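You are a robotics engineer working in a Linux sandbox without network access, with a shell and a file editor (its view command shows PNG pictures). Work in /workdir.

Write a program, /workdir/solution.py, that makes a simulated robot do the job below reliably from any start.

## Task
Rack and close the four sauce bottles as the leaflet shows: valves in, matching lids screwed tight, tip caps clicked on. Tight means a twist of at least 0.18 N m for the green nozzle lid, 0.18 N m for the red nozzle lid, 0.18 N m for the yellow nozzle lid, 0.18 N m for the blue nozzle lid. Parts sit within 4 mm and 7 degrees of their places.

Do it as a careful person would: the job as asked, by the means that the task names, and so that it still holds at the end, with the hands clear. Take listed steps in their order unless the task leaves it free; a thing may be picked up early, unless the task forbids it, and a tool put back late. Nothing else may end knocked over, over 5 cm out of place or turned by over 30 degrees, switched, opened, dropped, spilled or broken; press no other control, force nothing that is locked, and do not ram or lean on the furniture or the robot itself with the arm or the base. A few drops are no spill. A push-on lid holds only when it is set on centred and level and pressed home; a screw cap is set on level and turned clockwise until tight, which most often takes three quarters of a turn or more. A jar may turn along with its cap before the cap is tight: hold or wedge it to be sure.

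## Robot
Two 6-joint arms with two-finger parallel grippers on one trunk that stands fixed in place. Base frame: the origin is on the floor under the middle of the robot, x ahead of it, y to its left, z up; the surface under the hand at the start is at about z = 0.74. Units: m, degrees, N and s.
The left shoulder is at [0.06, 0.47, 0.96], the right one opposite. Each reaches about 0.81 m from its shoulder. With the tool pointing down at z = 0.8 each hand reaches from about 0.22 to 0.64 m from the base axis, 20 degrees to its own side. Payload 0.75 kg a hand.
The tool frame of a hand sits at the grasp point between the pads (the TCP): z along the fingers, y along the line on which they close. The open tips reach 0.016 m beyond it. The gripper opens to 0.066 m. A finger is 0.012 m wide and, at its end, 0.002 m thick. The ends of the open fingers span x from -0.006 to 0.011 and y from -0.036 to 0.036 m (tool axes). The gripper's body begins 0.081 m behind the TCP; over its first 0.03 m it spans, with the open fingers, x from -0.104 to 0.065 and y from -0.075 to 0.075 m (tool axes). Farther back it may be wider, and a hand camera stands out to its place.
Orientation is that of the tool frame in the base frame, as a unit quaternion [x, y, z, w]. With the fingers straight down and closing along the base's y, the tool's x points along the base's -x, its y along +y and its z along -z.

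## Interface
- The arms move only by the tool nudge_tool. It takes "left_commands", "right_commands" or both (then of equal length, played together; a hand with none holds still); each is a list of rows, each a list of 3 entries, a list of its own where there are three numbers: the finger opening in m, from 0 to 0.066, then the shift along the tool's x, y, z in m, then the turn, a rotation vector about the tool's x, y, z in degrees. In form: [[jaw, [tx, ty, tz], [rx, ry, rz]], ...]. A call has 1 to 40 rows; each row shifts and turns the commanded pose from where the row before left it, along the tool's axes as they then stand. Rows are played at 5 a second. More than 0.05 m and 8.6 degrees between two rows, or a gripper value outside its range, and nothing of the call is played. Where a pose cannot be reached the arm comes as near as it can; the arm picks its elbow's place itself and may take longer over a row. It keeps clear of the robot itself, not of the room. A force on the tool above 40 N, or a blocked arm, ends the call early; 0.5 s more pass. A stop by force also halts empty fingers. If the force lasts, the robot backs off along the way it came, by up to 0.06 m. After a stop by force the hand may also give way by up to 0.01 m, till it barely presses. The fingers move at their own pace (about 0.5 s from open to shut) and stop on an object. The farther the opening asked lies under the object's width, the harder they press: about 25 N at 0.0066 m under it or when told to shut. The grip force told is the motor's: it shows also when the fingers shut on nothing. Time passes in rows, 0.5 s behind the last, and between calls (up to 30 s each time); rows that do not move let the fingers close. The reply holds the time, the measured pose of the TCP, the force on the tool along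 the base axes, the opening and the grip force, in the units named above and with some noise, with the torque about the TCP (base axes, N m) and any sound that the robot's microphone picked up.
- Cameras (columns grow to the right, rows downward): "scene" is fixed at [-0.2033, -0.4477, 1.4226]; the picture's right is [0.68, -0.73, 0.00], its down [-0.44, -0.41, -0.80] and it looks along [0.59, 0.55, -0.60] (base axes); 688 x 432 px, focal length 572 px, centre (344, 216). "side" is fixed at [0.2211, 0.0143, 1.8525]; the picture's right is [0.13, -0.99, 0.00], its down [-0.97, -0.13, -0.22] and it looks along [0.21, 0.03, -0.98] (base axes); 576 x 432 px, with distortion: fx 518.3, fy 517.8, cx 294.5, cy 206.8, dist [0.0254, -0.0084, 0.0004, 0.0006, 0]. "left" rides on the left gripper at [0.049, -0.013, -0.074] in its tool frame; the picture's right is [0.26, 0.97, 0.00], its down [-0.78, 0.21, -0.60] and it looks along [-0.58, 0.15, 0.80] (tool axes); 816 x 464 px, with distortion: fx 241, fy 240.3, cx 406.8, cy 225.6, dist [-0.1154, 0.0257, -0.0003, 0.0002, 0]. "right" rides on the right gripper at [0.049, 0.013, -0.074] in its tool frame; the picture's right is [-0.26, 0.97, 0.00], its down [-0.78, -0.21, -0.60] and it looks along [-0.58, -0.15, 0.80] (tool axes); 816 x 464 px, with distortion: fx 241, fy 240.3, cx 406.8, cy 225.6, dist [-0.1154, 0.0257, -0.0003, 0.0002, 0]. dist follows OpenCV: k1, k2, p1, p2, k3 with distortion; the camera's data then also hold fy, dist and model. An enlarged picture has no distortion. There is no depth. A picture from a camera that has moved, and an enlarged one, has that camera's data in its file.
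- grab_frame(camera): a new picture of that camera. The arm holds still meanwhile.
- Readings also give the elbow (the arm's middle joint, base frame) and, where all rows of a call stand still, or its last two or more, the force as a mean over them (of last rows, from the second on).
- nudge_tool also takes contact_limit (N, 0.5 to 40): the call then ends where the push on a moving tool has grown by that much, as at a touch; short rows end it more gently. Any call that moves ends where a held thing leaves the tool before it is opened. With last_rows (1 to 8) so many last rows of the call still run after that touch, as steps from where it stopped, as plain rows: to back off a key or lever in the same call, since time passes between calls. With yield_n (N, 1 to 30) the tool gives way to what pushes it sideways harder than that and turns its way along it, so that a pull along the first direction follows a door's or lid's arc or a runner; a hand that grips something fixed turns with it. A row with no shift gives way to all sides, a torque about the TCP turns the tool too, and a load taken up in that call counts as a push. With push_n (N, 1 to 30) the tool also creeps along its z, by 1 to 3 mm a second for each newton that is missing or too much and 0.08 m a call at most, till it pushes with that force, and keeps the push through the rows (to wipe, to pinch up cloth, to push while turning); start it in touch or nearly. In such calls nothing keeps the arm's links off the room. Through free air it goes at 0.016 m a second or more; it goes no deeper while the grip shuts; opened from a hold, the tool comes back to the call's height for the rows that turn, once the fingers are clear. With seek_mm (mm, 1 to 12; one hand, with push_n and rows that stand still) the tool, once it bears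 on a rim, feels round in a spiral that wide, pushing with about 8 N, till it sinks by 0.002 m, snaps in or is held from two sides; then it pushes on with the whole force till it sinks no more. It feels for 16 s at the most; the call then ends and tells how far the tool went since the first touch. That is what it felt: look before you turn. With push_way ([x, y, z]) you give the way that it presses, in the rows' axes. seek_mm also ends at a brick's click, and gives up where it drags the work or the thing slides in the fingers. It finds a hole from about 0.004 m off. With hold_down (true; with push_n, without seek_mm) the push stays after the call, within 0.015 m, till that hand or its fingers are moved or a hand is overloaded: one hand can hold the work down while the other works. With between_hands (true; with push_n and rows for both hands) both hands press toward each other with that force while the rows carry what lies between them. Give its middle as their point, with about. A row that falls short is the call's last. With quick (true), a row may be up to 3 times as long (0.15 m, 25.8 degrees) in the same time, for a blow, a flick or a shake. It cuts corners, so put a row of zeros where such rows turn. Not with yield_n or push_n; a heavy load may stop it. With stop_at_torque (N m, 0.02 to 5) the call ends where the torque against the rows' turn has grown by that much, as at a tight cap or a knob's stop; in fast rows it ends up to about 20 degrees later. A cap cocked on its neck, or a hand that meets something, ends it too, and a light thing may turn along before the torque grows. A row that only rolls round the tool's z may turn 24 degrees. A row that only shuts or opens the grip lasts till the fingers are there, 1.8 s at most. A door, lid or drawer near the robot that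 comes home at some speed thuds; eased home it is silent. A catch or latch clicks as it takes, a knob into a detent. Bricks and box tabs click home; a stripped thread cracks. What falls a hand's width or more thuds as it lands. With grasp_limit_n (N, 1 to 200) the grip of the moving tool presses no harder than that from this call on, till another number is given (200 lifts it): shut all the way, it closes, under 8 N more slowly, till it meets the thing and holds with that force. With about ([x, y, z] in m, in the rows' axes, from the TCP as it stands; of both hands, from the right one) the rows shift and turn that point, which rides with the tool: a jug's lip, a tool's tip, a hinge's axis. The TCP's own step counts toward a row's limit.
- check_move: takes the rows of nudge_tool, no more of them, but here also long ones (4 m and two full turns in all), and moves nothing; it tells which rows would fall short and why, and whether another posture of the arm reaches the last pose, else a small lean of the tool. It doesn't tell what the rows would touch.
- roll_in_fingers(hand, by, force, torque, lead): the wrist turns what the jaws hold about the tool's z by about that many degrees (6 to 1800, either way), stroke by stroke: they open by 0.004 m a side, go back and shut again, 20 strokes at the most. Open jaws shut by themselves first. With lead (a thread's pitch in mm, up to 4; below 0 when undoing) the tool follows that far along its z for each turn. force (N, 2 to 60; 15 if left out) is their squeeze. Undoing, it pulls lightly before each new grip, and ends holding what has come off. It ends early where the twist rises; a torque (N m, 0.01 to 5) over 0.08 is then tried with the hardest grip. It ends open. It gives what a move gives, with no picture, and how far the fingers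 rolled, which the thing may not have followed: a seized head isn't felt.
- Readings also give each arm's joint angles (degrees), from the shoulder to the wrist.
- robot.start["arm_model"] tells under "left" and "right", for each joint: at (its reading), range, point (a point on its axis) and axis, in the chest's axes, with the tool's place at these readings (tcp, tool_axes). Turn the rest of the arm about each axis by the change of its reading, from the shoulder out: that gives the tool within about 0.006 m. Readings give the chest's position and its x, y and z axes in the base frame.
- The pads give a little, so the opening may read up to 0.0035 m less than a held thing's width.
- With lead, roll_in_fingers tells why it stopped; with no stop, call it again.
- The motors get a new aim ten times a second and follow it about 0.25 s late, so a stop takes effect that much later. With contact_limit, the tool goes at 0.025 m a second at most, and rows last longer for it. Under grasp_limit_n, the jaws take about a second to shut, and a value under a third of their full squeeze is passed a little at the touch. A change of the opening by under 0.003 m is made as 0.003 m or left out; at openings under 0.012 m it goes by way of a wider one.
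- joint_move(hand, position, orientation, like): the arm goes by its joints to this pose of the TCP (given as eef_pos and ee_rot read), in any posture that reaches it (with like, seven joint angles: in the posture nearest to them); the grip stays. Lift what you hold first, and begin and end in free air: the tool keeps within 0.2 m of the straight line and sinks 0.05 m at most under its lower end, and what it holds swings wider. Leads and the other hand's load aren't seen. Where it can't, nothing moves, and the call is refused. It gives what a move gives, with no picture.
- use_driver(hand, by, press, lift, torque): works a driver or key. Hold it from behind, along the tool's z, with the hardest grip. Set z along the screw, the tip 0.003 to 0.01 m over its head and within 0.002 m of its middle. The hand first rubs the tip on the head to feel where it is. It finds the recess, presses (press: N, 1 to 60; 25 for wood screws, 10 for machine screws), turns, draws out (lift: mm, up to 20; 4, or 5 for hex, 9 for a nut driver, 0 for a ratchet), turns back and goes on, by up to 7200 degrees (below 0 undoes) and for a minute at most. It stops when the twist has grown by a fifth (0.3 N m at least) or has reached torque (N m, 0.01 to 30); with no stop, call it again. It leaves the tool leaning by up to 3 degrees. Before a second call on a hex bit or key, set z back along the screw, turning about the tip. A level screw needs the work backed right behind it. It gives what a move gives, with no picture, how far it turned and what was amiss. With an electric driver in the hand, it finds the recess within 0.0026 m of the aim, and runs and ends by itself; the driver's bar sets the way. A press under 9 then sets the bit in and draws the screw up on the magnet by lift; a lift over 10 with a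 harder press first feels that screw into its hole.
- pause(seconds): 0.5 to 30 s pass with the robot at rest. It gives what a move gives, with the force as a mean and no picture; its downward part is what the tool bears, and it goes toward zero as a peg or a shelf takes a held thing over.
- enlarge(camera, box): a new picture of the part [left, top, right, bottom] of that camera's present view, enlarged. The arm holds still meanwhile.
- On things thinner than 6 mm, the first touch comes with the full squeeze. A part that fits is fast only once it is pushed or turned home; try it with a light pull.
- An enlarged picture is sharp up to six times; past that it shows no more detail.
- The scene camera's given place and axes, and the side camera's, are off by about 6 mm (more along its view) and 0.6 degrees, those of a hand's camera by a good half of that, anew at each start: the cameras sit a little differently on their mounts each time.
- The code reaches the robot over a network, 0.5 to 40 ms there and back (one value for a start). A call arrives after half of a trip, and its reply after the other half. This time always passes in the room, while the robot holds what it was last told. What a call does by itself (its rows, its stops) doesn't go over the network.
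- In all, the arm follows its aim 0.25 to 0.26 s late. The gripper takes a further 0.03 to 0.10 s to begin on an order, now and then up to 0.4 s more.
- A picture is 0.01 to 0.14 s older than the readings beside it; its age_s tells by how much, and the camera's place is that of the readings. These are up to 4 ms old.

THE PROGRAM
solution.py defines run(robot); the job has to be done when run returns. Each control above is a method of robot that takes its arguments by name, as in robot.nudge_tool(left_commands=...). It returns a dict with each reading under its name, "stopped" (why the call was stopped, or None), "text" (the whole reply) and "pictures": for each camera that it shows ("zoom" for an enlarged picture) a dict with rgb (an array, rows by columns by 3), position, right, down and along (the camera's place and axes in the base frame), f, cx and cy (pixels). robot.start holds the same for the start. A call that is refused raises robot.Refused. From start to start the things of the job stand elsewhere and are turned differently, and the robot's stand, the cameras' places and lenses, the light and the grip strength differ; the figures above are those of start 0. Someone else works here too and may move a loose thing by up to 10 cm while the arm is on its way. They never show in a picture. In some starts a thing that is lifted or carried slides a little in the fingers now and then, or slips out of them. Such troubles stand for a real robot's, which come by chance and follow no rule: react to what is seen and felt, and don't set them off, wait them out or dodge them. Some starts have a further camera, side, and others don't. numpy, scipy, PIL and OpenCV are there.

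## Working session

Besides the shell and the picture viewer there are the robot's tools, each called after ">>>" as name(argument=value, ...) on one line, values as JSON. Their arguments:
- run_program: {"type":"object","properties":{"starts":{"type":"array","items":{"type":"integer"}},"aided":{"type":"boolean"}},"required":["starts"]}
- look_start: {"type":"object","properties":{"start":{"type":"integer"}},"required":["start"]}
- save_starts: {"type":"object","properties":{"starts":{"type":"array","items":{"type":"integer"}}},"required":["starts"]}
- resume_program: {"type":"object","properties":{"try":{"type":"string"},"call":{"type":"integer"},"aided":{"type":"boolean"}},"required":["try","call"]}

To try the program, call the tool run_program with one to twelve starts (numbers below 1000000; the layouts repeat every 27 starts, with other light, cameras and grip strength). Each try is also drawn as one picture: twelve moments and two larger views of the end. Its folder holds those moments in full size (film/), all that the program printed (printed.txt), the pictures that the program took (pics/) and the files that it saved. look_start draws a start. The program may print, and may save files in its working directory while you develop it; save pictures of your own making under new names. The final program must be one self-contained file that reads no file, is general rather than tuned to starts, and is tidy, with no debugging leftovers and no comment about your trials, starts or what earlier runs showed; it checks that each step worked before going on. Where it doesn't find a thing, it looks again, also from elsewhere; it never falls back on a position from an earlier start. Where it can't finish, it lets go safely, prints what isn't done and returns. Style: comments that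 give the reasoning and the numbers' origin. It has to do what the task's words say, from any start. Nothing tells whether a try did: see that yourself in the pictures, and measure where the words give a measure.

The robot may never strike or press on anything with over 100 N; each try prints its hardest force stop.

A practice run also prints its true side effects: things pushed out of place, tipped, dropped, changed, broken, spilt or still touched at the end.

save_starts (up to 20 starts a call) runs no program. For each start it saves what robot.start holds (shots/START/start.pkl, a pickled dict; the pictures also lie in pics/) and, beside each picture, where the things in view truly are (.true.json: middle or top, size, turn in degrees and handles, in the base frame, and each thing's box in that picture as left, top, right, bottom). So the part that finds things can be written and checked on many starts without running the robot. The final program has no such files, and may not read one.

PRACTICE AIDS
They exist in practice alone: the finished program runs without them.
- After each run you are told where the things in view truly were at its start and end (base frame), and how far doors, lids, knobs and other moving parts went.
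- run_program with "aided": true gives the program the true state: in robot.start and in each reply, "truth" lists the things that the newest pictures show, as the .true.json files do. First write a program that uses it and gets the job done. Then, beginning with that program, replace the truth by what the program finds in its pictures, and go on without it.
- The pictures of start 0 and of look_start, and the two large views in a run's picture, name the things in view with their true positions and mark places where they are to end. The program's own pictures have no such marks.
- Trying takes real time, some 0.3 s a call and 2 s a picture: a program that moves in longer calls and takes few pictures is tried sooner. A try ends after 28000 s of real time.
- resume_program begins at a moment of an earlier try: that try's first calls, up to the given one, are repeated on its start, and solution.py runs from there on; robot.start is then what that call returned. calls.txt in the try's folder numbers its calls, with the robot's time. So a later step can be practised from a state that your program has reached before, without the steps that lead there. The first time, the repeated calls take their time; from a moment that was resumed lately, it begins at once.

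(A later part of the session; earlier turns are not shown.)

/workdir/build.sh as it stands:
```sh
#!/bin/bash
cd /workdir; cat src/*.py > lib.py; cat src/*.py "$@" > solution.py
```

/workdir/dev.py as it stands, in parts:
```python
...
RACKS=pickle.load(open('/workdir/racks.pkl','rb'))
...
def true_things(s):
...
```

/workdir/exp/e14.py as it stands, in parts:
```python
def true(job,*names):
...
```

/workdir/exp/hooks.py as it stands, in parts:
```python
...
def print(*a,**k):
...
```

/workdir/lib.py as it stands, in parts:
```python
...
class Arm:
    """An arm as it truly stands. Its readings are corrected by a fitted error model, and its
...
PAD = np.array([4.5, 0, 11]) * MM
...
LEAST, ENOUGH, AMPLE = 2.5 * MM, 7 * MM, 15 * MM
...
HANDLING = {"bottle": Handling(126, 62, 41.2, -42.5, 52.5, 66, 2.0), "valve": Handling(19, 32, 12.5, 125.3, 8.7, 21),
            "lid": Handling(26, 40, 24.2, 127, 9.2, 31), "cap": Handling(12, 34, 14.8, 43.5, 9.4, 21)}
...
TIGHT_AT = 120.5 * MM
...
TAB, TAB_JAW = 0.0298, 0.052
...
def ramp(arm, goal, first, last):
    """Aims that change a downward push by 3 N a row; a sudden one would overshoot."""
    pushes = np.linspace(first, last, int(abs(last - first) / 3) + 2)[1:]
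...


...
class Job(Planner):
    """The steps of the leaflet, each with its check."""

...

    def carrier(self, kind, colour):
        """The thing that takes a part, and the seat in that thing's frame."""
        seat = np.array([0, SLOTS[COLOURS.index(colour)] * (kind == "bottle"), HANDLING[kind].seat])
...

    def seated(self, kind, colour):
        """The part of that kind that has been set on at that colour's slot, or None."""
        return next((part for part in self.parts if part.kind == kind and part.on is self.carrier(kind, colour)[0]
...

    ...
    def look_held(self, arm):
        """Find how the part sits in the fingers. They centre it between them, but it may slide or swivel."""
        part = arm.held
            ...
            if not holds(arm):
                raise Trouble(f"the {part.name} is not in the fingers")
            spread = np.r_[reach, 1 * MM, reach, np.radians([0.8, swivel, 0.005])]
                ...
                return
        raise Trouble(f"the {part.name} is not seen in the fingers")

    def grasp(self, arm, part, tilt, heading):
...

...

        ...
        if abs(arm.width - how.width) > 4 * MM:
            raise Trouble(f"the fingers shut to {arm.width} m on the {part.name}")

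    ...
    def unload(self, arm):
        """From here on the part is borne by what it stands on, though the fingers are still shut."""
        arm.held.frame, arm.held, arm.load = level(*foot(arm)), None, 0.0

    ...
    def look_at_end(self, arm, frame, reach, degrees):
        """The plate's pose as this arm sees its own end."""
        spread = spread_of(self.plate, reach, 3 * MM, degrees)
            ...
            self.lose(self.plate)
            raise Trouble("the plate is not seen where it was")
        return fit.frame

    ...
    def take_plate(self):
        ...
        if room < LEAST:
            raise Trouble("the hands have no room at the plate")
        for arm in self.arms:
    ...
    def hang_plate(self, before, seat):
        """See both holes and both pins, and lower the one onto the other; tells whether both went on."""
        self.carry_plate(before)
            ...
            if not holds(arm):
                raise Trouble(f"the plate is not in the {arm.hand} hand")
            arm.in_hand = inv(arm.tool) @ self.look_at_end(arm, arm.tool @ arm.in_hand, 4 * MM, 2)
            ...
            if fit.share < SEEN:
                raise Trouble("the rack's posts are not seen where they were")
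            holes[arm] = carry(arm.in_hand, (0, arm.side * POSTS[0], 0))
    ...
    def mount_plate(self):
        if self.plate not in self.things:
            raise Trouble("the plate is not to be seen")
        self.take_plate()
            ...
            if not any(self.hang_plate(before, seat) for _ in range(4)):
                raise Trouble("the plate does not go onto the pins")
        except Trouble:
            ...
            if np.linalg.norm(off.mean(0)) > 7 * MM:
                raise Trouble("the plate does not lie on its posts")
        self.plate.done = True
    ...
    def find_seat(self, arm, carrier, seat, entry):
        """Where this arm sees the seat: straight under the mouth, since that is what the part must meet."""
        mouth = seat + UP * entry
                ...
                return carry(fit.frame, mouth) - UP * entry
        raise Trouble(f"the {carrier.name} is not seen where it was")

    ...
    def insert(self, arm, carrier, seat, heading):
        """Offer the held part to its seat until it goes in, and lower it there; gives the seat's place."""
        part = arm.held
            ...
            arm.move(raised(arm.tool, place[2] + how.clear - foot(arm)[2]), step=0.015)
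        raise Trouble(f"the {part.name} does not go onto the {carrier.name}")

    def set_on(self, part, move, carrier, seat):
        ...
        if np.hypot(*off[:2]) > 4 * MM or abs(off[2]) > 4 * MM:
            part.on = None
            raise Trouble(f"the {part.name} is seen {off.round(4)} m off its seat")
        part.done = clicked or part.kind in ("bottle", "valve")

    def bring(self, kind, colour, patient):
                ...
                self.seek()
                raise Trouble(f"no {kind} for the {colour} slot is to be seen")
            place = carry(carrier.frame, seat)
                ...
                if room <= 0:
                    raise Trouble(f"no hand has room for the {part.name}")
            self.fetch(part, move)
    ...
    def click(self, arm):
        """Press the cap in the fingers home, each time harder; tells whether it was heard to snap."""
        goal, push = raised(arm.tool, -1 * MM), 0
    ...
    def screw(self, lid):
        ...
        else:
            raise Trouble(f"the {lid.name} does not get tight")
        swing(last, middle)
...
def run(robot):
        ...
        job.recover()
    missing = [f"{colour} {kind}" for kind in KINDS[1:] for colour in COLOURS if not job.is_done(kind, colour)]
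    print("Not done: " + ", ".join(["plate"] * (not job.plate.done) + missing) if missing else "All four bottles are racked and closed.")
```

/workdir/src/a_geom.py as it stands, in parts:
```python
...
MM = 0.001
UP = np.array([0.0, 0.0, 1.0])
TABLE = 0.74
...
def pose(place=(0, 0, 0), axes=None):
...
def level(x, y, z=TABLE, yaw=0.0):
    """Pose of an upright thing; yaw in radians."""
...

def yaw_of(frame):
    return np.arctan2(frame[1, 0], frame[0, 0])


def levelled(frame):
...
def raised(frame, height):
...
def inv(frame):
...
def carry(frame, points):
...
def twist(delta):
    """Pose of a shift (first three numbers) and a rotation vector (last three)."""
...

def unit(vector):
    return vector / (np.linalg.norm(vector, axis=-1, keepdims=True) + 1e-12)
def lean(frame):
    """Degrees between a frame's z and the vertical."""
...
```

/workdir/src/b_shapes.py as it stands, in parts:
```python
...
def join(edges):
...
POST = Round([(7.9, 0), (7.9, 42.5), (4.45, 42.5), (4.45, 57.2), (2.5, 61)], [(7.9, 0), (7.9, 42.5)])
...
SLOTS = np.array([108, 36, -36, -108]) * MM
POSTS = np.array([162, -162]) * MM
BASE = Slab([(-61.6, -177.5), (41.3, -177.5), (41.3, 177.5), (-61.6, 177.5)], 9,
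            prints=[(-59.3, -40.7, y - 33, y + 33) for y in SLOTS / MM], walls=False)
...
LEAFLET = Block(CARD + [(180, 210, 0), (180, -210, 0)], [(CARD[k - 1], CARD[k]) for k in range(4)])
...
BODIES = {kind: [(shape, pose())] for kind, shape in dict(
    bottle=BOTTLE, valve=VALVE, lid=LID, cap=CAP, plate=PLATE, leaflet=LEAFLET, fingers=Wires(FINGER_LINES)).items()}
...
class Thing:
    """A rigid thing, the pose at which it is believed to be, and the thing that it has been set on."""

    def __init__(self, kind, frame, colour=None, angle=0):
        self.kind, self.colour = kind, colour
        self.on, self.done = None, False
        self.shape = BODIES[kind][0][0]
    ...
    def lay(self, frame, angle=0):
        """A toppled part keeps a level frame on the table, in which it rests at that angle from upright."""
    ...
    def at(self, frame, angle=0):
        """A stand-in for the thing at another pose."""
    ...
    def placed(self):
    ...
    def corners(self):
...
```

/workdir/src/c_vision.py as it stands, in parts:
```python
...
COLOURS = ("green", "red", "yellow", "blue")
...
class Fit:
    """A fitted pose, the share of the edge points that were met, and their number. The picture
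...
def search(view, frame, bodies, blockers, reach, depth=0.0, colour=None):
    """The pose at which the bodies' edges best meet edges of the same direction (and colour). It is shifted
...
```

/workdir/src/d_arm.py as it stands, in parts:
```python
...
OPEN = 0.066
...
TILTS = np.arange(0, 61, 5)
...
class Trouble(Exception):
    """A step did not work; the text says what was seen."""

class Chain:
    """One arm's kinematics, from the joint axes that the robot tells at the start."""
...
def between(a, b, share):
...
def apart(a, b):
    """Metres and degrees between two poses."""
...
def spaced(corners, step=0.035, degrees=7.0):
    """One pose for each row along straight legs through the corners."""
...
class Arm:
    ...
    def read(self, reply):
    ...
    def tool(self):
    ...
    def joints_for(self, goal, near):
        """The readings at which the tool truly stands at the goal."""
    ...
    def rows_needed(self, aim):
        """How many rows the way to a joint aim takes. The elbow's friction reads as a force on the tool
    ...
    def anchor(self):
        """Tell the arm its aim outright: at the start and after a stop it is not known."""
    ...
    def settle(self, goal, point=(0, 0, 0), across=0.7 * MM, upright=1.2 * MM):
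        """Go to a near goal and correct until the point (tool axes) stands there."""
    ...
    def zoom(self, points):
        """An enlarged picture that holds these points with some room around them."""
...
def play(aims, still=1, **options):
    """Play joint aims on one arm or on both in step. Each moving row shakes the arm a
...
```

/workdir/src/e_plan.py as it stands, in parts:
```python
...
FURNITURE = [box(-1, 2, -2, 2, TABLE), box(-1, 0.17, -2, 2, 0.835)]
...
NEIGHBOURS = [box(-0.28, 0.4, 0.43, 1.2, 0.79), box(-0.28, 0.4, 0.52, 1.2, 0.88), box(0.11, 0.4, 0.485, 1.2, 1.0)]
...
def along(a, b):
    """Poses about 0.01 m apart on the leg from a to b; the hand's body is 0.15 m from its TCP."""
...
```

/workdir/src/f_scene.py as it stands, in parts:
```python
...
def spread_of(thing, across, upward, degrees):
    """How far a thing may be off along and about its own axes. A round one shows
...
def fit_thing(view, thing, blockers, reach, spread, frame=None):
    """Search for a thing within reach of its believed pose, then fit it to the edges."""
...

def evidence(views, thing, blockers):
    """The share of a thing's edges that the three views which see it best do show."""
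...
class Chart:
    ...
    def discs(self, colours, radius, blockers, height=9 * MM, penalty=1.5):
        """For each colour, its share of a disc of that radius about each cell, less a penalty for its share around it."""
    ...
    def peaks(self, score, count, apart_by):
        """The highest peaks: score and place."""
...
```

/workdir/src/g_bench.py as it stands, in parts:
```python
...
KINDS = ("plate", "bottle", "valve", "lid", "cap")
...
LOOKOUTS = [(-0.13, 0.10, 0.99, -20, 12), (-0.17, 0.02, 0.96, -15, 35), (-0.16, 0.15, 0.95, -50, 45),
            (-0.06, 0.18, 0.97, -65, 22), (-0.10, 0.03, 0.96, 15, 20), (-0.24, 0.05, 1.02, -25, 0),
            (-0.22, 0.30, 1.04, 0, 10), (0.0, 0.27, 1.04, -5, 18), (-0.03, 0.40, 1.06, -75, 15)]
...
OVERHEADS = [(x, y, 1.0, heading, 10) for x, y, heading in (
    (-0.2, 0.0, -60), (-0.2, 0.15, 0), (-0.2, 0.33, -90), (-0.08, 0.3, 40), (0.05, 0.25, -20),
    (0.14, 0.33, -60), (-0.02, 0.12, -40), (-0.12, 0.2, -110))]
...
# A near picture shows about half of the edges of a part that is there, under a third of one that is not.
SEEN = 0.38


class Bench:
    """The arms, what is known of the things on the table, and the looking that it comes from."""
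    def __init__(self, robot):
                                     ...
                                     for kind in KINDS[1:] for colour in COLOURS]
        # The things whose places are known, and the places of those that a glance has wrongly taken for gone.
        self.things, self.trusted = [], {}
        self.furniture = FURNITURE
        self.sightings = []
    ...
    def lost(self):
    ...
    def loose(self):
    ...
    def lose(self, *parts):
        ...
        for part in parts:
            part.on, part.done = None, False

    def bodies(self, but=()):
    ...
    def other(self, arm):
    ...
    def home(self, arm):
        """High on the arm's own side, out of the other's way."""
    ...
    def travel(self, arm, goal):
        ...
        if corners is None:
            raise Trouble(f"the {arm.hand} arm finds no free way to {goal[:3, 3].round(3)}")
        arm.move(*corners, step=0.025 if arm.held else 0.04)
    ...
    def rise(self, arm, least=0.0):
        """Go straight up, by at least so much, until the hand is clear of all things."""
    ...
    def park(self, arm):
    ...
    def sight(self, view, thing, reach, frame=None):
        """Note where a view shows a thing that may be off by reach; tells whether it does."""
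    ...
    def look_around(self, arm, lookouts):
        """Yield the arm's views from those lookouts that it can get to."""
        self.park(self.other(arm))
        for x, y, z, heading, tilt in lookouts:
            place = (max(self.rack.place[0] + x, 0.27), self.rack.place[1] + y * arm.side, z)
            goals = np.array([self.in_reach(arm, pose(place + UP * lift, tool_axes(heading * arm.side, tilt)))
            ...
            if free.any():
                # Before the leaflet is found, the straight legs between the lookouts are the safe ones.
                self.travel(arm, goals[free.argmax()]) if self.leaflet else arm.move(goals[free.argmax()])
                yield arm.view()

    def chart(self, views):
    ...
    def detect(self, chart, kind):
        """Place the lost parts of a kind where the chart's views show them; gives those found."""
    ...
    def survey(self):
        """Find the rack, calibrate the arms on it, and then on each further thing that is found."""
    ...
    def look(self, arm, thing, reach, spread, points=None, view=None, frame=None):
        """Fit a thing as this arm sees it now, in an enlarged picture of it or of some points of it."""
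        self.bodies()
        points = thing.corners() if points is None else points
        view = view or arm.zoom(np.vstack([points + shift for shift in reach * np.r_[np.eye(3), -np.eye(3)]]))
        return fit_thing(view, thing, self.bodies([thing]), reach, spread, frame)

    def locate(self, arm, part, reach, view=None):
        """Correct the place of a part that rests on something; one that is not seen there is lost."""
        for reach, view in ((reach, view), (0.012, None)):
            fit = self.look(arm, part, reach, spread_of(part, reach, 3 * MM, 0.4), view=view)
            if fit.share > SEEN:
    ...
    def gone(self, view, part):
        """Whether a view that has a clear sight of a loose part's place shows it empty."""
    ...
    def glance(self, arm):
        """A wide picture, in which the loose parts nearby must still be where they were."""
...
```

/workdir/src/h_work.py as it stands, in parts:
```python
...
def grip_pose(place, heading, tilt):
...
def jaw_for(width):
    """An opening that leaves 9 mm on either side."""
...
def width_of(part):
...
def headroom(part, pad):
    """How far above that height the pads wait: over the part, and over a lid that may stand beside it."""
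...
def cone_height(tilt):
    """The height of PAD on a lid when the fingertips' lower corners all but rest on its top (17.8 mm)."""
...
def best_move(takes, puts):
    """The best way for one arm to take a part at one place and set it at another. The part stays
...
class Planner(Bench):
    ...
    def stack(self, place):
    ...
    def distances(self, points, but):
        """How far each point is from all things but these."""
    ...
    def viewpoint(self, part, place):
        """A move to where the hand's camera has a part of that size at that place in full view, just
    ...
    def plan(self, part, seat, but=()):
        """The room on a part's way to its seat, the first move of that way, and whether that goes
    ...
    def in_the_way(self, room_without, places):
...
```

```bash
cd /workdir && cat > src/i_job.py <<'EOF'


# ------------------------------------------------------------- handling parts

def holding(arm, frame):
    """The tool's pose with the held part at that pose."""
    return frame @ inv(arm.in_hand)


def foot(arm):
    return carry(arm.tool, arm.in_hand[:3, 3])


def holds(arm):
    """Whether the fingers are still held apart; the thinnest piece of any part is 8 mm wide."""
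    return arm.width > 4 * MM


class Handler(Planner):
    """Takes round parts, sets them down, and stands them up when they have toppled."""

    def look_held(self, arm):
        """Find how the part sits in the fingers. They centre it between them, but it may slide or swivel."""
        part = arm.held
        # The fingers hide much of a small part, and its shadow on them has edges of its own.
        for reach, swivel, seen in ((3 * MM, 2, SEEN), (12 * MM, 10, 0.3)):
            if not holds(arm):
                raise Trouble(f"the {part.name} is not in the fingers")
            fit = self.look(arm, part, reach, np.r_[reach, 1 * MM, reach, np.radians([0.8, swivel, 0.005])])
            if fit.share > seen:
                arm.in_hand = inv(arm.tool) @ fit.frame
                return
        raise Trouble(f"the {part.name} is not seen in the fingers")

    def grasp(self, part, move):
        """Come down on a part and shut the fingers on it; gives the tool's pose in the part's frame."""
        arm = move.arm
        if not part.angle % 180:
            part.frame = level(*part.place, yaw_of(move.take))
        grip, lift = inv(part.frame) @ move.take, headroom(part, carry(move.take, PAD)[2])
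        self.park(self.other(arm))
        arm.jaw = jaw_for(move.width)
        self.travel(arm, raised(move.take, lift))
        self.locate(arm, part, 6 * MM, self.glance(arm))
        arm.move(raised(part.frame @ grip, lift - 0.005), part.frame @ grip, step=0.015)
        self.locate(arm, part, 3 * MM)
        arm.settle(part.frame @ grip, PAD, 1 * MM, 1 * MM)
        arm.grip(0.0, still=2)
        if abs(arm.width - move.width) > 5 * MM:
            raise Trouble(f"the fingers shut to {arm.width} m on the {part.name}")
        return grip

    def fetch(self, part, move):
        """Take a part and lift it; gives the pose in which the move is to leave it."""
        arm = move.arm
        goal = move.put @ inv(self.grasp(part, move)) @ part.bodies[0][1]
        part.lay(part.placed()[0][1])
        arm.held, arm.source, arm.load = part, part.frame, HANDLING[part.kind].weight
        arm.in_hand = inv(arm.tool) @ part.frame
        arm.in_hand[1, 3] = 0
        self.rise(arm, 0.02)
        self.look_held(arm)
        return goal

    def lower(self, arm, goal, **options):
        """Lower the held part to a pose in which it is borne; aim 2 mm deeper, so that it does touch."""
        play({arm: arm.aims(spaced([arm.tool, holding(arm, raised(goal, -2 * MM))], 0.012))}, **options)

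    def unload(self, arm):
        """From here on the part is borne by what it stands on, though the fingers are still shut."""
        arm.held.frame, arm.held, arm.load = levelled(arm.tool @ arm.in_hand), None, 0.0

    def withdraw(self, arm, lift=0.02):
        arm.jaw = arm.jaw or jaw_for(arm.width)
        play({arm: arm.aims([arm.tool])}, still=2)
        self.rise(arm, lift)

    def relocate(self, part, move):
        """Carry an upright part to another place on the table, and see that it stands there."""
        arm, goal = move.arm, self.fetch(part, move)
        self.travel(arm, holding(arm, raised(goal, 0.02)))
        self.glance(arm)
        self.look_held(arm)
        self.lower(arm, goal)
        self.unload(arm)
        self.withdraw(arm)
        self.locate(arm, part, 4 * MM)

    def make_room(self, room_without, places):
        away = self.in_the_way(room_without, places)
        while away:
            part = away.pop(0)
            self.relocate(part, self.aside(part, room_without, away))

    def examine(self, part, place, rests):
        """See from near by whether a lost part is about that place, upright or at one of the rests, and how."""
        move = self.viewpoint(part, place)
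        if move.room <= 0:
            return False
        arm, reach = move.arm, 0.015 + part.shape.height / 3
        self.park(self.other(arm))
        arm.jaw = OPEN
        try:
            self.travel(arm, move.take)
        except NoWay:
            return False
        guesses = [part.at(level(*place, yaw), angle) for angle in (0, *rests)
                   for yaw in np.radians(np.arange(0, 360, 15 if angle % 180 else 360))]
        for reach, keep in ((reach, 5), (4 * MM, 1)):
            view = arm.zoom(around(np.vstack([guess.corners() for guess in guesses]), reach))
            scores = [match(view, guess, self.bodies(), reach) for guess in guesses]
            guesses = [guesses[k] for k in np.argsort(scores)[::-1][:keep]]
        if max(scores) > MATCH:
            part.lay(guesses[0].frame, guesses[0].angle)
            self.things.append(part)
        return part in self.things

    def stand_up(self, part):
        """Turn a toppled part upright again."""
        for _ in range(5):
            if self.fallen_grips(part)[1].max() < ENOUGH - 2 * MM:
                self.make_room(lambda but: self.fallen_grips(part, but)[1].max(), [part.place])
            move = self.righting(part)
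            arm, goal = move.arm, self.fetch(part, move)
            self.rise(arm, 0.02)
            self.travel(arm, holding(arm, raised(goal, 0.04)))
            self.look_held(arm)
            self.lower(arm, goal)
            self.unload(arm)
            self.lose(part)
            self.withdraw(arm, part.shape.height + 0.01)
            if not self.examine(part, np.r_[carry(goal, UP * part.shape.height / 4)[:2], TABLE], HANDLING[part.kind].rests):
                raise Trouble(f"the {part.name} is not seen where it was set down")
            if not part.angle:
                return
        raise Trouble(f"the {part.name} does not stay upright")

    def let_go(self, arm, put_back):
        """Set down what the arm holds, where it came from or else right below; open, and go up clear of everything."""
        arm.anchor()
        part = arm.held
        if part and holds(arm):
            if put_back:
                self.rise(arm)
                self.travel(arm, holding(arm, raised(arm.source, 0.04)))
            # The part may have slid in the fingers, so feel for the table.
            drop = part.corners()[:, 2].min() - TABLE
            with contextlib.suppress(Trouble):
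                self.lower(arm, raised(arm.tool @ arm.in_hand, -drop), contact_limit=12)
            arm.anchor()
        if part:
            self.unload(arm)
            self.lose(part)
        self.withdraw(arm, max(0.02, 0.95 - arm.tool[2, 3]))

    def recover(self):
        """Bring both arms home with empty hands, and remember the tilts at which things went wrong."""
        for arm in self.arms:
            if apart(arm.tool, self.home(arm))[0] > 0.03:
                arm.dislike += 3 * MM * np.exp(-((TILTS - 180 + lean(arm.tool)) / 10) ** 2)
            for put_back in (True, True, False):
                try:
                    self.let_go(arm, put_back)
                    self.park(arm)
                    break
                except Trouble as trouble:
                    print(trouble)


# -------------------------------------------------------------------- the job

# The middle slots come first, while the outer ones still leave the hands room.
ORDER = ("red", "yellow", "green", "blue")
# Where a part is offered to its seat: where that is seen, twice, and then around it.
OFFERS = [np.zeros(3)] * 2 + [1.6 * MM * np.array([np.cos(a), np.sin(a), 0]) for a in np.radians([0, 180, 60, 240, 120, 300])]
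# Pressed down, a bottle resists a twist with about 0.009 N m for each N: 12 N keep it still while
# its lid runs down the thread, and with 26 N it only turns along well past the 0.18 N m asked.
LIGHT_PRESS, HARD_PRESS = 12.0, 26.0
# How much more twist than in free air the wrist must read for a lid to count as tight.
TWIST = 0.19


def ramp(arm, goal, first, last):
    """Aims that change a downward push by 3 N a row; a sudden one would overshoot."""
    pushes = np.linspace(first, last, int(abs(last - first) / 3) + 2)[1:]
    return arm.aims([goal] * len(pushes), -np.outer(pushes, UP))


def plate_end(arm, frame):
    return carry(frame, list(itertools.product((-0.036, 0.036), (0.1 * arm.side, 0.18 * arm.side), (0, 0.01))))


class Job(Handler):
    """The steps of the leaflet, each with its check."""

    def part(self, kind, colour):
        return next(part for part in self.parts if (part.kind, part.colour) == (kind, colour))

    def carrier(self, kind, colour):
        """The thing that takes a part, and the seat in that thing's frame."""
        seat = np.array([0, SLOTS[COLOURS.index(colour)] * (kind == "bottle"), HANDLING[kind].seat])
        return self.plate if kind == "bottle" else self.part("lid" if kind == "cap" else "bottle", colour), seat

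    def seated(self, kind, colour):
        """The part of that kind that has been set on at that colour's slot, or None."""
        return next((part for part in self.parts if part.kind == kind and part.on is self.carrier(kind, colour)[0]
                     and part.colour in (colour, "orange")), None)

    def is_done(self, kind, colour):
        part = self.plate if kind == "plate" else self.seated(kind, colour)
        return part is not None and part.on is not None and (part.fast or kind not in ("lid", "cap"))

    # Parts that have got lost.

    def seek_on_seat(self, part):
        """A part that was last known right over a seat of its own may well be on it."""
        for colour in COLOURS:
            carrier, seat = self.carrier(part.kind, colour)
            place = carry(carrier.frame, seat)
            if (part.colour in (colour, "orange") and carrier.on and not self.seated(part.kind, colour)
                    and np.linalg.norm((part.place - place)[:2]) < 0.025 and self.examine(part, place, [])):
                if np.linalg.norm((part.place - place)[:2]) < 5 * MM and part.place[2] < place[2] + 4 * MM:
                    part.on = carrier
                return

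    def seek_in(self, chart, tried):
        """Look for the lost parts in a chart's views. The patches of their colours
        are examined, unless they have been tried, since they may have toppled."""
        if self.plate in self.lost() and evidence(chart.views, self.plate.at(self.plate_seat()), self.bodies()) > 0.45:
            self.join_plate()
        self.detect(chart, "plate")
        self.detect(chart, "bottle")
        for part in [part for part in self.lost() if part.round]:
            radius = part.shape.radius
            votes = chart.discs([part.colour], radius, self.bodies(), 0.7 * radius, 0)[part.colour]
            patches = [peak for peak in chart.peaks(votes, 5, radius + 0.02) if peak[0] > 0.2]
            for _, place in sorted(patches, key=lambda peak: np.linalg.norm(peak[1] - part.place) - peak[0])[:3]:
                if part in self.lost() and all(np.linalg.norm(place - old) > 0.015 for old in tried[part]):
                    tried[part].append(place)
                    self.examine(part, place, HANDLING[part.kind].rests)

    def seek(self, kind):
        """Look for each part that has got lost, and once more when the turn of its kind has come:
        first with the arm on whose side it was, then with the other, then from elsewhere."""
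        before = {part: part.place.copy() for part in self.lost() if self.sought[part] <= (part.kind == kind)}
        for part in before:
            if part.round:
                self.seek_on_seat(part)
        side = sum(place[1] - self.rack.place[1] for place in before.values())
        views, tried = [], collections.defaultdict(list)
        for lookouts, arm in itertools.product((LOOKOUTS, OVERHEADS), sorted(self.arms, key=lambda arm: -arm.side * side)):
            if before.keys() & self.lost():
                views += self.look_around(arm, lookouts)
                self.seek_in(self.chart(views), tried)
        self.trusted.update({part: place for part, place in before.items() if np.linalg.norm(part.place - place) < 0.01})
        self.sought = collections.Counter({part: self.sought[part] + (part in before) for part in self.lost()})

    # The plate. Its two holes fit their pins to 0.75 mm, so each hand guides its own end.

    def carry_plate(self, *frames):
        arms = [arm for arm in self.arms if arm.held]
        ends = [arm.tool @ arm.in_hand for arm in arms]
        way = spaced([between(ends[0], ends[-1], 0.5), *frames], 0.02, 3)
        play({arm: arm.aims([holding(arm, frame) for frame in way]) for arm in arms})

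    def look_at_end(self, arm, frame, reach, degrees):
        """The plate's pose as this arm sees its own end."""
        spread = spread_of(self.plate, reach, 3 * MM, degrees)
        fit = self.look(arm, self.plate, reach, spread, plate_end(arm, frame), frame=frame)
        if fit.share < SEEN:
            self.lose(self.plate)
            raise Trouble("the plate is not seen where it was")
        return fit.frame

    def release_plate(self):
        for arm in self.arms:
            arm.held, arm.load, arm.jaw = None, 0.0, jaw_for(TAB)
        play({arm: arm.aims([arm.tool]) for arm in self.arms}, still=2)
        play({arm: arm.aims(spaced([arm.tool, raised(arm.tool, 0.03)], 0.02)) for arm in self.arms})

    def take_plate(self):
        ends = carry(self.plate.frame, np.outer(POSTS, [0, 1, 0]))
        if self.plate_grips()[0] < ENOUGH - 2 * MM:
            self.make_room(lambda but: self.plate_grips(but)[0], [self.plate.place, self.rack.place, *ends])
        room, grips = self.plate_grips()
        if room < LEAST:
            raise Trouble("the hands have no room at the plate")
        for arm in self.arms:
            arm.jaw = jaw_for(TAB)
            self.travel(arm, raised(self.plate.frame @ grips[arm], 0.03))
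            self.glance(arm)
        seen = {arm: self.look_at_end(arm, self.plate.frame, 6 * MM, 0.6) for arm in self.arms}
        play({arm: arm.aims(spaced([arm.tool, raised(seen[arm] @ grips[arm], 0.018), seen[arm] @ grips[arm]], 0.012))
              for arm in self.arms})
        for arm in self.arms:
            arm.settle(seen[arm] @ grips[arm], PAD, 1 * MM)
        for arm in self.arms:
            arm.jaw = 0.0
        play({arm: [] for arm in self.arms}, still=2)
        for arm in self.arms:
            arm.held, arm.in_hand, arm.source, arm.load = self.plate, inv(arm.tool) @ seen[arm], self.plate.frame, 0.6

    def hang_plate(self, before, seat):
        """See both holes and both pins, and lower the one onto the other; tells whether both went on."""
        self.carry_plate(before)
        holes, pins = {}, {}
        for arm in self.arms:
            if not holds(arm):
                raise Trouble(f"the plate is not in the {arm.hand} hand")
            arm.in_hand = inv(arm.tool) @ self.look_at_end(arm, arm.tool @ arm.in_hand, 4 * MM, 2)
            post = self.rack.placed()[1 + self.arms.index(arm)][1]
            fit = self.look(arm, self.rack, 4 * MM, spread_of(self.rack, 4 * MM, 3 * MM, 0.4),
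                            carry(post, POST.corners * [3, 2, 1.1]))
            if fit.share < SEEN:
                raise Trouble("the rack's posts are not seen where they were")
            holes[arm] = carry(arm.in_hand, (0, arm.side * POSTS[0], 0))
            pins[arm] = carry(fit.frame @ inv(self.rack.frame) @ seat, (0, arm.side * POSTS[0], 0))

        def bring(height):
            aims = {}
            for arm in self.arms:
                goal = holding(arm, seat)
                goal[:3, 3] += pins[arm] + UP * height - carry(goal, holes[arm])
                aims[arm] = arm.aims(spaced([arm.tool, goal], 0.01))
            play(aims)
            return max(carry(arm.tool, holes[arm])[2] - pins[arm][2] for arm in self.arms)

        # The pins stand 18.5 mm over the posts.
        for height in (0.026, 0.022, 0.022):
            bring(height)
        if bring(0.011) < 0.015 and bring(-0.003) < 0.003:
            return True
        bring(0.026)
        return False

    def mount_plate(self):
        if self.plate in self.lost():
            raise Trouble("the plate is not to be seen")
        self.take_plate()
        origin, (lifted, before, _, seat) = self.plate.frame, self.plate_way()
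        try:
            self.carry_plate(lifted)
            if not any(self.hang_plate(before, seat) for _ in range(4)):
                raise Trouble("the plate does not go onto the pins")
        except Trouble:
            for arm in self.arms:
                arm.anchor()
                arm.held = arm.held if holds(arm) else None
            if any(arm.held for arm in self.arms):
                self.bodies()
                self.carry_plate(raised(self.plate.frame, max(0, lifted[2, 3] - self.plate.place[2])), lifted, origin)
            self.release_plate()
            self.lose(self.plate)
            raise
        self.release_plate()
        for arm in self.arms:
            off = plate_end(arm, self.look_at_end(arm, seat, 4 * MM, 1)) - plate_end(arm, seat)
            if np.linalg.norm(off.mean(0)) > 7 * MM:
                self.lose(self.plate)
                raise Trouble("the plate does not lie on its posts")
        self.join_plate()

    def join_plate(self):
        """On its posts the plate is one body with the rack, and is placed by whichever of the two is in sight."""
        seat = self.plate_seat()
        self.plate.frame, self.plate.on = seat, self.rack
        self.plate.bodies = BODIES["plate"] + [(shape, inv(seat) @ at) for shape, at in self.rack.placed()]
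        self.things = [thing for thing in self.things if thing not in (self.rack, self.plate)] + [self.plate]

    # The round parts.

    def centre_stack(self, place):
        """A bottle has some play in the rack, and all that is on it goes along."""
        for thing in self.stack(place):
            thing.frame = level(*place[:2], thing.place[2])

    def find_seat(self, arm, carrier, seat, entry):
        """Where this arm sees the seat: straight under the mouth, since that is what the part must meet."""
        mouth, (x, y) = seat + UP * entry, (0.025, 0.025) if carrier.round else (0.06, 0.1)
        near = carry(carrier.frame, mouth + list(itertools.product((-x, x), (-y, y), (-0.05, 0))))
        for reach in (4 * MM, 8 * MM):
            fit = self.look(arm, carrier, reach, spread_of(carrier, reach, 3 * MM, 0.6), near)
            if fit.share > SEEN:
                if carrier.round:
                    self.centre_stack(carry(fit.frame, mouth))
                return carry(fit.frame, mouth) - UP * entry
        if carrier.round:
            raise Trouble(f"the {carrier.name} is not seen where it was")
        # The bottles may hide all of the rack, which stands where the arms were calibrated on it.
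        return carry(carrier.frame, seat)

    def insert(self, arm, carrier, seat, yaw):
        """Offer the held part to its seat until it goes in, and lower it there; gives the seat's place."""
        part = arm.held
        how = HANDLING[part.kind]
        self.travel(arm, holding(arm, level(*carry(carrier.frame, seat) + UP * how.clear, yaw)))
        for offer in OFFERS:
            self.look_held(arm)
            place = self.find_seat(arm, carrier, seat, how.entry)
            mouth = level(*place + offer + UP * how.entry, yaw)
            ready = holding(arm, raised(mouth, 3.5 * MM))
            arm.move(ready, step=0.01)
            arm.settle(ready, arm.in_hand[:3, 3], 0.6 * MM)
            # An aim 6.5 mm past a rim presses on it with no more than about 7 N.
            play({arm: arm.aims(spaced([arm.tool, holding(arm, raised(mouth, -6.5 * MM))], 0.005))})
            if foot(arm)[2] < mouth[2, 3] - 3.2 * MM:
                self.lower(arm, level(*foot(arm)[:2], place[2] + (part.kind == "cap") * 2 * MM, yaw))
                self.look_held(arm)
                if np.linalg.norm(foot(arm) - place) < 5 * MM and lean(arm.tool @ arm.in_hand) < 7:
                    return place
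            arm.move(raised(arm.tool, place[2] + how.clear - foot(arm)[2]), step=0.015)
        raise Trouble(f"the {part.name} does not go onto the {carrier.name}")

    def set_on(self, part, move, carrier, seat):
        arm, goal = move.arm, self.fetch(part, move)
        arm.heard = ""
        place = self.insert(arm, carrier, seat, yaw_of(goal))
        self.unload(arm)
        part.on = carrier
        part.fast = part.kind == "cap" and self.click(arm)
        self.withdraw(arm)
        self.locate(arm, part, 4 * MM)
        off = part.place - place
        if not part.fast and (np.hypot(*off[:2]) > 4 * MM or abs(off[2]) > 4 * MM):
            part.on = None
            raise Trouble(f"the {part.name} is seen {off.round(4)} m off its seat")

    def bring(self, kind, colour, patient):
        """Bring a part to its seat, by way of the table where no single grip will do. While it
        is patient, it leaves a part that is hemmed in until others have gone."""
        carrier, seat = self.carrier(kind, colour)
        place = carry(carrier.frame, seat)
        for _ in range(4):
            plans = [(part, *self.plan(part, place)) for part in self.loose() if part.kind == kind and part.colour in (colour, "orange")]
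            if not plans:
                raise Trouble(f"no {kind} for the {colour} slot is to be seen")
            part, room, move, direct = max(plans, key=lambda plan: min(plan[1], ENOUGH) + ENOUGH / 2 * plan[3]
                                           - 0.002 * np.linalg.norm(plan[0].place - place))
            if room < ENOUGH - 2 * MM and patient:
                return
            if room < LEAST:
                self.make_room(lambda but: self.plan(part, place, but)[0], [part.place, place])
                room, move, direct = self.plan(part, place)
                if room <= 0:
                    raise Trouble(f"no hand has room for the {part.name}")
            if direct:
                return self.set_on(part, move, carrier, seat)
            self.relocate(part, move)

    def click(self, arm):
        """Press the cap in the fingers home, each time harder; tells whether it was heard to snap."""
        goal, push = raised(arm.tool, -1 * MM), 0
        for harder in (17, 24, 31):
            if "snap" not in arm.heard:
                play({arm: ramp(arm, goal, push, harder)}, still=2)
                push = harder
        play({arm: ramp(arm, arm.tool, push, 0)})
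        return "snap" in arm.heard

    def press_cap(self, cap):
        takes = self.takes(cap)
        move = best_move(takes, takes)
        self.grasp(cap, move)
        move.arm.heard = ""
        cap.fast = self.click(move.arm)
        self.withdraw(move.arm)
        self.locate(move.arm, cap, 4 * MM)

    def swing(self, arm, grip, first, last, press=0.0, readings=1):
        """Turn the hand about a lid from one heading to another; gives the mean twist at so many headings on the way."""
        aims, twists = ramp(arm, grip(first), 2, press) if press else [], []
        for a, b in itertools.pairwise(np.linspace(first, last, readings + 1)):
            headings = np.linspace(a, b, int(abs(a - b) / (4.5 if readings > 1 else 6.5)) + 2)[1:]
            play({arm: aims + arm.aims([grip(heading) for heading in headings], -press * UP)}, still=0)
            aims = []
            twists.append(arm.moment[2])
        return np.mean(twists)

    def stroke(self, arm, lid, grip, span, press, readings=1):
        """Take the lid by its cone with the fingertips on its top, press, turn, and let go; gives the twist."""
        self.follow(arm, lid)
        play({arm: arm.aims([raised(grip(span[0]), 2 * MM), grip(span[0])], -2 * UP)})
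        arm.grip(0.0, still=2)
        if abs(arm.width - width_of(lid)) > 5 * MM:
            raise Trouble(f"the fingers shut to {arm.width} m on the {lid.name}'s cone")
        felt = self.swing(arm, grip, *span, press, readings)
        play({arm: ramp(arm, arm.tool, press, 1)}, still=0)
        arm.jaw = jaw_for(width_of(lid))
        play({arm: arm.aims([arm.tool])})
        return felt

    def screw(self, lid):
        """Run a lid down its thread in long light strokes, then turn it in short hard ones until it resists."""
        arm, tilt, long, short = self.strokes(lid)
        tight, heading = TABLE + BASE.height + TIGHT_AT, short.mean()

        def grip(heading):
            return grip_pose(lid.place + UP * cone_height(tilt), heading, tilt)

        def above(heading):
            return raised(grip(heading), 5 * MM)

        self.park(self.other(arm))
        arm.jaw = jaw_for(width_of(lid))
        self.travel(arm, raised(grip(heading), 0.04))
        self.follow(arm, lid)
        arm.move(above(heading), step=0.015)
        # From where it is set on, a lid takes about 560 degrees.
        for _ in range(int(np.ceil(min(560, (lid.place[2] - tight) / PITCH * 360) / np.ptp(long)))):
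            self.swing(arm, above, heading, long[0])
            self.stroke(arm, lid, grip, long, LIGHT_PRESS)
            heading = long[1]
        self.swing(arm, above, heading, short[0])
        idle, twists = self.swing(arm, above, *short, readings=3), []
        while len(twists) < 2 or np.mean(twists[-2:]) < TWIST:
            if len(twists) == 10:
                raise Trouble(f"the {lid.name} does not get tight")
            self.swing(arm, above, *short[::-1])
            twists.append(self.stroke(arm, lid, grip, short, HARD_PRESS + np.clip(len(twists) - 2, 0, 3), 3) - idle)
        self.rise(arm, 0.02)
        self.follow(arm, lid)
        if lid.place[2] > tight + 3 * MM:
            raise Trouble(f"the {lid.name} sticks {lid.place[2] - tight:.4f} m above its seat")
        lid.fast = True

    def follow(self, arm, lid):
        self.locate(arm, lid, 4 * MM)
        self.centre_stack(lid.place)

    # The whole.

    def assemble(self, kind, colour, patient):
        """Do one step of the leaflet, after setting right whatever has got lost or has toppled."""
        self.seek(kind)
        for part in self.loose():
            if part.angle:
                self.stand_up(part)
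        if kind == "plate":
            return self.plate.on or self.mount_plate()
        if self.seated(kind, colour) is None:
            self.bring(kind, colour, patient)
        part = self.seated(kind, colour)
        if part is not None and not self.is_done(kind, colour):
            self.screw(part) if kind == "lid" else self.press_cap(part)

    def work(self):
        self.survey()
        for (below, kind), patient, colour in itertools.product(itertools.pairwise((None, *KINDS)), (True, False, False), ORDER):
            for _ in range(3):
                if self.is_done(kind, colour) or below and not self.is_done(below, colour):
                    break
                try:
                    self.assemble(kind, colour, patient)
                    for arm in self.arms:
                        arm.dislike[:] = 0
                    break
                except Trouble as trouble:
                    print(trouble)
                    self.recover()
        for arm in self.arms:
            self.park(arm)


def run(robot):
    job = Job(robot)
    try:
        job.work()
    except Trouble as trouble:
        print(trouble)
        job.recover()
    missing = ["plate"] * (job.plate.on is None) + [
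        f"{colour} {kind}" for kind in KINDS[1:] for colour in COLOURS if not job.is_done(kind, colour)]
    print("Not done: " + ", ".join(missing) if missing else "All four bottles are racked and closed.")
EOF
python3 - <<'EOF'
def sub(path, old, new):
    path='/workdir/src/'+path; s=open(path).read(); assert s.count(old)==1, (path, old[:60]); open(path,'w').write(s.replace(old,new))
sub('a_geom.py','''def yaw_of(frame):
    return np.arctan2(frame[1, 0], frame[0, 0])
''','''def yaw_of(frame):
    """Radians by which a frame's y has been turned about the vertical."""
    return np.arctan2(-frame[0, 1], frame[1, 1])
''')
sub('a_geom.py','''def unit(vector):''','''def around(points, reach):
    """The points, each moved by reach in all six directions."""
    return np.vstack([points + shift for shift in reach * np.r_[np.eye(3), -np.eye(3)]])


def unit(vector):''')
sub('b_shapes.py','''    """A rigid thing, the pose at which it is believed to be, and the thing that it has been set on."""''',
'''    """A rigid thing, the pose at which it is believed to be, the thing that
    it has been set on, and whether it has been screwed or clicked fast there."""''')
sub('b_shapes.py','self.on, self.done = None, False','self.on, self.fast = None, False')
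sub('d_arm.py','''class Chain:''','''class NoWay(Trouble):
    """An arm has not set out, since it has no free way."""


class Chain:''')
sub('g_bench.py','''            part.on, part.done = None, False
''','''            part.on = None
            part.lay(part.frame)
''')
sub('g_bench.py','''        # The things whose places are known, and the places of those that a glance has wrongly taken for gone.
        self.things, self.trusted = [], {}
''','''        # The things whose places are known; the places of those that a glance
        # has wrongly taken for gone; and how often each lost one has been sought.
        self.things, self.trusted, self.sought = [], {}, collections.Counter()
''')
sub('g_bench.py','''raise Trouble(f"the {arm.hand} arm finds no free way''','''raise NoWay(f"the {arm.hand} arm finds no free way''')
sub('g_bench.py','''                # Before the leaflet is found, the straight legs between the lookouts are the safe ones.
                self.travel(arm, goals[free.argmax()]) if self.leaflet else arm.move(goals[free.argmax()])
                yield arm.view()
''','''                with contextlib.suppress(NoWay):
                    # Before the leaflet is found, the straight legs between the lookouts are the safe ones.
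                    self.travel(arm, goals[free.argmax()]) if self.leaflet else arm.move(goals[free.argmax()])
                    yield arm.view()
''')
sub('g_bench.py','''        self.park(self.other(arm))
        for x, y, z, heading, tilt in lookouts:''','''        self.park(self.other(arm))
        arm.jaw = OPEN
        for x, y, z, heading, tilt in lookouts:''')
sub('g_bench.py','''        points = thing.corners() if points is None else points
        view = view or arm.zoom(np.vstack([points + shift for shift in reach * np.r_[np.eye(3), -np.eye(3)]]))
''','''        view = view or arm.zoom(around(thing.corners() if points is None else points, reach))
''')
sub('g_bench.py','spread_of(part, reach, 3 * MM, 0.4), view=view)','spread_of(part, reach, 3 * MM, 1 if part.on else 0.4), view=view)')
sub('f_scene.py','''def evidence(views, thing, blockers):''','''def match(view, guess, blockers, reach):
    """Fit a guess at how a part rests, which may be off by reach along the table; gives how well it does."""
    guess.frame = search(view, guess.frame, guess.bodies, blockers, reach, 0, None if guess.kind == "bottle" else guess.colour)
    fit = fit_thing(view, guess, blockers, 0, spread_of(guess, 5 * MM, 1.5 * MM, 0.5))
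    guess.frame = levelled(fit.frame)
    return fit.share


def evidence(views, thing, blockers):''')
sub('g_bench.py','''SEEN = 0.38
''','''SEEN = 0.38
MATCH = 0.45
''')
EOF
grep -n "\.done\|TAB_JAW\|GRIP_POSES" src/*.py; ./build.sh && python3 -c "import lib"
```

```text
(no output)
```

```bash
cd /workdir && cat > ksim.py <<'EOF'
# kinematic dry run of the job logic with perfect tracking and vision
from dev import *
import sys,time,lib,types,traceback
def world(s,seed=0,shuffle=False):
    rng=np.random.default_rng(1000*seed+s)
    start=pickle.load(open(f'shots/{s%27}/start.pkl','rb'))
    job=Job(types.SimpleNamespace(start=start)); x,y,a=RACKS[s%27]
    job.rack=Thing('rack',level(x,y,yaw=np.radians(a)))
    job.leaflet=Thing('leaflet',job.rack.frame@level(rng.uniform(.10,.17),rng.uniform(-.03,.08),0,np.radians(rng.uniform(-10,10))))
    job.furniture=FURNITURE+[(b,pose(job.rack.place*[1,1,0])) for b,_ in NEIGHBOURS]
    job.things=[job.rack]; T=true_things(s)
    for p in job.parts:
        m=[t for t in T if (t.kind,t.colour)==(p.kind,p.colour)]
        if m: T.remove(m[0]); p.frame=m[0].frame; job.things.append(p)
    if abs(yaw_of(job.plate.frame))>1.6: job.plate.frame=job.plate.frame@level(0,0,0,np.pi)
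    # leaflet must not stand on parts
    for _ in range(30):
        P=np.vstack([p.corners() for p in job.things]); 
        if LEAFLET.distance(carry(inv(job.leaflet.frame),P)).min()>0.012: break
        job.leaflet.frame=pose((0.005,0,0))@job.leaflet.frame
    job.things.append(job.leaflet)
    places=[p.place.copy() for p in job.things if p.round]
    if shuffle: job.things=[t for t in job.things if not t.round]
    for p in job.lost():
        while True:
            s2=rng.integers(27); c=[t for t in true_things(s2) if t.kind==p.kind]
            q=c[rng.integers(len(c))].place+np.r_[x-RACKS[s2][0],y-RACKS[s2][1],0]+np.r_[rng.normal(0,0.008,2),0]
            if q[0]>0.22 and job.distances(np.array([q+UP*0.005]),[])[0]>p.shape.radius+0.018: break
        p.frame=level(*q); job.things.append(p)
    for a in job.arms: a.aim=a.joints=a.joints_for(job.home(a),a.joints_for(between(a.tool,job.home(a),0.5),a.joints))
    job.rng=rng
    return job
def dry(job,verbose=False,drop=0.0):
    S=types.SimpleNamespace(calls=0,rows=0,pics=0,moves=[],strokes=[],bad=[],lid=None,turned=collections.Counter(),true={},drops=[],right=[],armed=False,width=0)
    rng=job.rng
    def play(aims,still=1,**k):
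        S.calls+=1; n=0
        for i in range(max(map(len,aims.values()))):
            c=max(a.rows_needed(p[i]) if i<len(p) else 1 for a,p in aims.items()); n+=c
            for a,p in aims.items():
                if i<len(p): a.aim=p[i]
        S.rows+=n+still+2.5
        for a,p in aims.items():
            if p: a.joints=a.goal
            if a.jaw: a.width=a.jaw
            elif not a.held and not (S.width==0): a.width=S.width
            a.heard+='snap'; a.moment=np.array([0,0,0.35 if S.lid and S.turned[S.lid]>560 and not a.jaw else 0.08])
    lib.play=play; Arm.anchor=lambda s:None
    def look(self,arm,thing,reach,spread,points=None,view=None,frame=None):
        S.pics+=view is None; self.bodies(); f=thing.frame if frame is None else frame
        if thing.kind=='lid' and thing.on and thing.kind=='lid': f=f.copy(); f[2,3]=thing.on.place[2]+max(0.1205,0.127-S.turned[thing]/90*MM)
        return Fit(f.copy(),0.8,100)
    Bench.look=look
    def glance(self,arm): S.pics+=1; return 1
    Bench.glance=glance; Bench.survey=lambda s:None
    keep={n:getattr(Job,n) for n in ('fetch','strokes','stroke','grasp','take_plate','seek','examine','travel','unload','screw')}
    def fetch(s,p,m):
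        S.moves.append((p.name,m.arm.hand[0],int(round(180-lean(m.take))),int(round(180-lean(m.put))),int(p.angle),round(float(m.room)*1000,1))); verbose and print(S.moves[-1],(p.place*1000).round(),(m.put[:3,3]*1000).round()); r=keep['fetch'](s,p,m); S.armed=rng.random()<drop and not S.moves[-1][4]; return r
    def strokes(s,l): r=keep['strokes'](s,l); S.strokes.append((r[0].hand[0],int(r[1]),int(np.ptp(r[2])),int(np.ptp(r[3])))); return r
    def stroke(s,arm,lid,grip,span,*a): S.lid=lid; S.width=width_of(lid); r=keep['stroke'](s,arm,lid,grip,span,*a); S.turned[lid]+=np.ptp(span); return r
    def grasp(s,p,m): S.width=m.width; return keep['grasp'](s,p,m)
    def take_plate(s):
        keep['take_plate'](s)
        for a in s.arms: a.width=TAB
    def travel(s,arm,goal):
        if S.armed and arm.held:
            S.armed=False; p=arm.held; c=between(arm.tool,goal,rng.uniform(0.2,0.6))[:3,3]
            for k in range(500):
                t=p.at(level(*(c[:2]+rng.normal(0,0.04+k*2e-4,2)),yaw=rng.uniform(0,6.3)),rng.choice(HANDLING[p.kind].rests))
                if t.place[0]>s.rack.place[0]-0.26 and t.place[1]>s.rack.place[1]-0.36 and s.distances(carry(t.placed()[0][1],p.shape.skin),[p]).min()>0.001: break
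            S.true[p]=t; S.drops.append((p.name,int(t.angle))); verbose and print('DROP',S.drops[-1],t.place.round(3),round(np.degrees(yaw_of(t.frame)))); arm.width=0; S.width=0
            raise Trouble('slip')
        keep['travel'](s,arm,goal)
    def unload(s,arm):
        p=arm.held
        if holds(arm):
            b=arm.tool@arm.in_hand; how=HANDLING[p.kind]; a=lean(b); mid=carry(b,UP*p.shape.height/2)
            S.true[p]=p.at(level(*mid[:2],yaw=np.arctan2(b[1,2],b[0,2])),0 if a<how.rights+3 else min(how.rests,key=lambda r:abs(r-a)))
        keep['unload'](s,arm)
    def examine(s,p,place,rests):
        m=s.viewpoint(p,place)
        if m.room<=0: S.bad.append('no viewpoint')
        else: s.park(s.other(m.arm)); m.arm.jaw=OPEN; s.travel(m.arm,m.take)
        p.lay(S.true[p].frame,S.true[p].angle); s.things.append(p); return True
    def seek(s,kind):
        for p in s.lost(): examine(s,p,S.true[p].place,[])
    for n in keep:
        if n in locals(): setattr(Job,n,locals()[n])
    lib.print=lambda *a:(str(a[0])!='slip' and S.bad.append(str(a[0])),verbose and print(*a))
    try: job.work()
    except Exception: S.bad.append(traceback.format_exc()[-900:])
    for n,f in keep.items(): setattr(Job,n,f)
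    return S
if __name__=='__main__':
  import os
  seed=int(os.environ.get('SEED',0)); drop=float(os.environ.get('DROP',0)); sh=bool(os.environ.get('SHUF'))
  for s in map(int,sys.argv[1:]):
    job=world(s,seed,sh); t0=time.time(); S=dry(job,len(sys.argv)==2,drop)
    done=sum(job.is_done(k,c) for k in KINDS[1:] for c in COLOURS)
    print(s,(job.rack.place[:2]).round(2),'OK' if done==16 else f'FAIL {done}','cpu',round(time.time()-t0),'calls',S.calls,'s',int(S.rows/5),'moves',len(S.moves),'low',[(m[0],m[5]) for m in S.moves if m[5]<4],'tilt',max(m[2] for m in S.moves or [(0,0,0)]),' '.join(f'{a}{b}/{c}/{d}' for a,b,c,d in S.strokes),S.drops or '',[b[-300:] for b in dict.fromkeys(S.bad)][:3] or '',flush=True)
EOF
export OMP_NUM_THREADS=1; timeout 500 python3 ksim.py 4 2>&1 | tail -40
```

```text
('yellow bottle', 'l', 15, 15, 0, 15.0) [422. 278. 740.] [656. 332. 878.]
('red bottle', 'l', 25, 25, 0, 15.0) [345. 193. 740.] [575.  79. 887.]
('yellow bottle', 'l', 40, 40, 0, 15.0) [655. 332. 738.] [573.  10. 886.]
('green bottle', 'l', 20, 20, 0, 15.0) [412. 379. 740.] [576. 150. 887.]
('blue bottle', 'l', 10, 10, 0, 15.0) [498. 365. 740.] [407.  21. 878.]
('blue bottle', 'r', 30, 30, 0, 15.0) [405.  23. 738.] [573. -66. 887.]
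('valve', 'l', 25, 25, 0, 15.0) [339.  77. 740.] [575.  79. 903.]
('valve', 'l', 40, 40, 0, 15.0) [356. -52. 740.] [573.  10. 903.]
('valve', 'l', 20, 20, 0, 15.0) [581. 383. 740.] [576. 150. 903.]
('valve', 'r', 30, 30, 0, 15.0) [ 350. -180.  740.] [573. -67. 903.]
('red lid', 'r', 5, 5, 0, 15.0) [ 577. -282.  740.] [377.   6. 777.]
('red lid', 'l', 25, 25, 0, 14.8) [375.   3. 738.] [575.  79. 912.]
('yellow lid', 'r', 40, 40, 0, 13.0) [ 700. -273.  740.] [572.   4. 911.]
('green lid', 'r', 5, 5, 0, 15.0) [ 489. -233.  740.] [377.   6. 777.]
('green lid', 'l', 15, 15, 0, 15.0) [375.   3. 738.] [577. 149. 912.]
('blue lid', 'r', 30, 30, 0, 15.0) [ 575. -196.  740.] [573. -67. 912.]
('red cap', 'l', 30, 30, 0, 15.0) [299. -98. 740.] [574.  80. 935.]
('yellow cap', 'r', 40, 40, 0, 11.1) [ 400. -304.  740.] [572.   4. 934.]
('green cap', 'r', 0, 0, 0, 14.8) [ 452. -292.  740.] [377.   6. 763.]
('green cap', 'l', 20, 20, 0, 15.0) [375.   3. 738.] [576. 150. 935.]
('blue cap', 'r', 30, 30, 0, 15.0) [ 417. -194.  740.] [573. -67. 935.]
4 [0.57 0.04] OK cpu 15 calls 548 s 1069 moves 21 low [] tilt 40 l35/105/40 r45/65/40 l25/120/40 r40/105/40  
```

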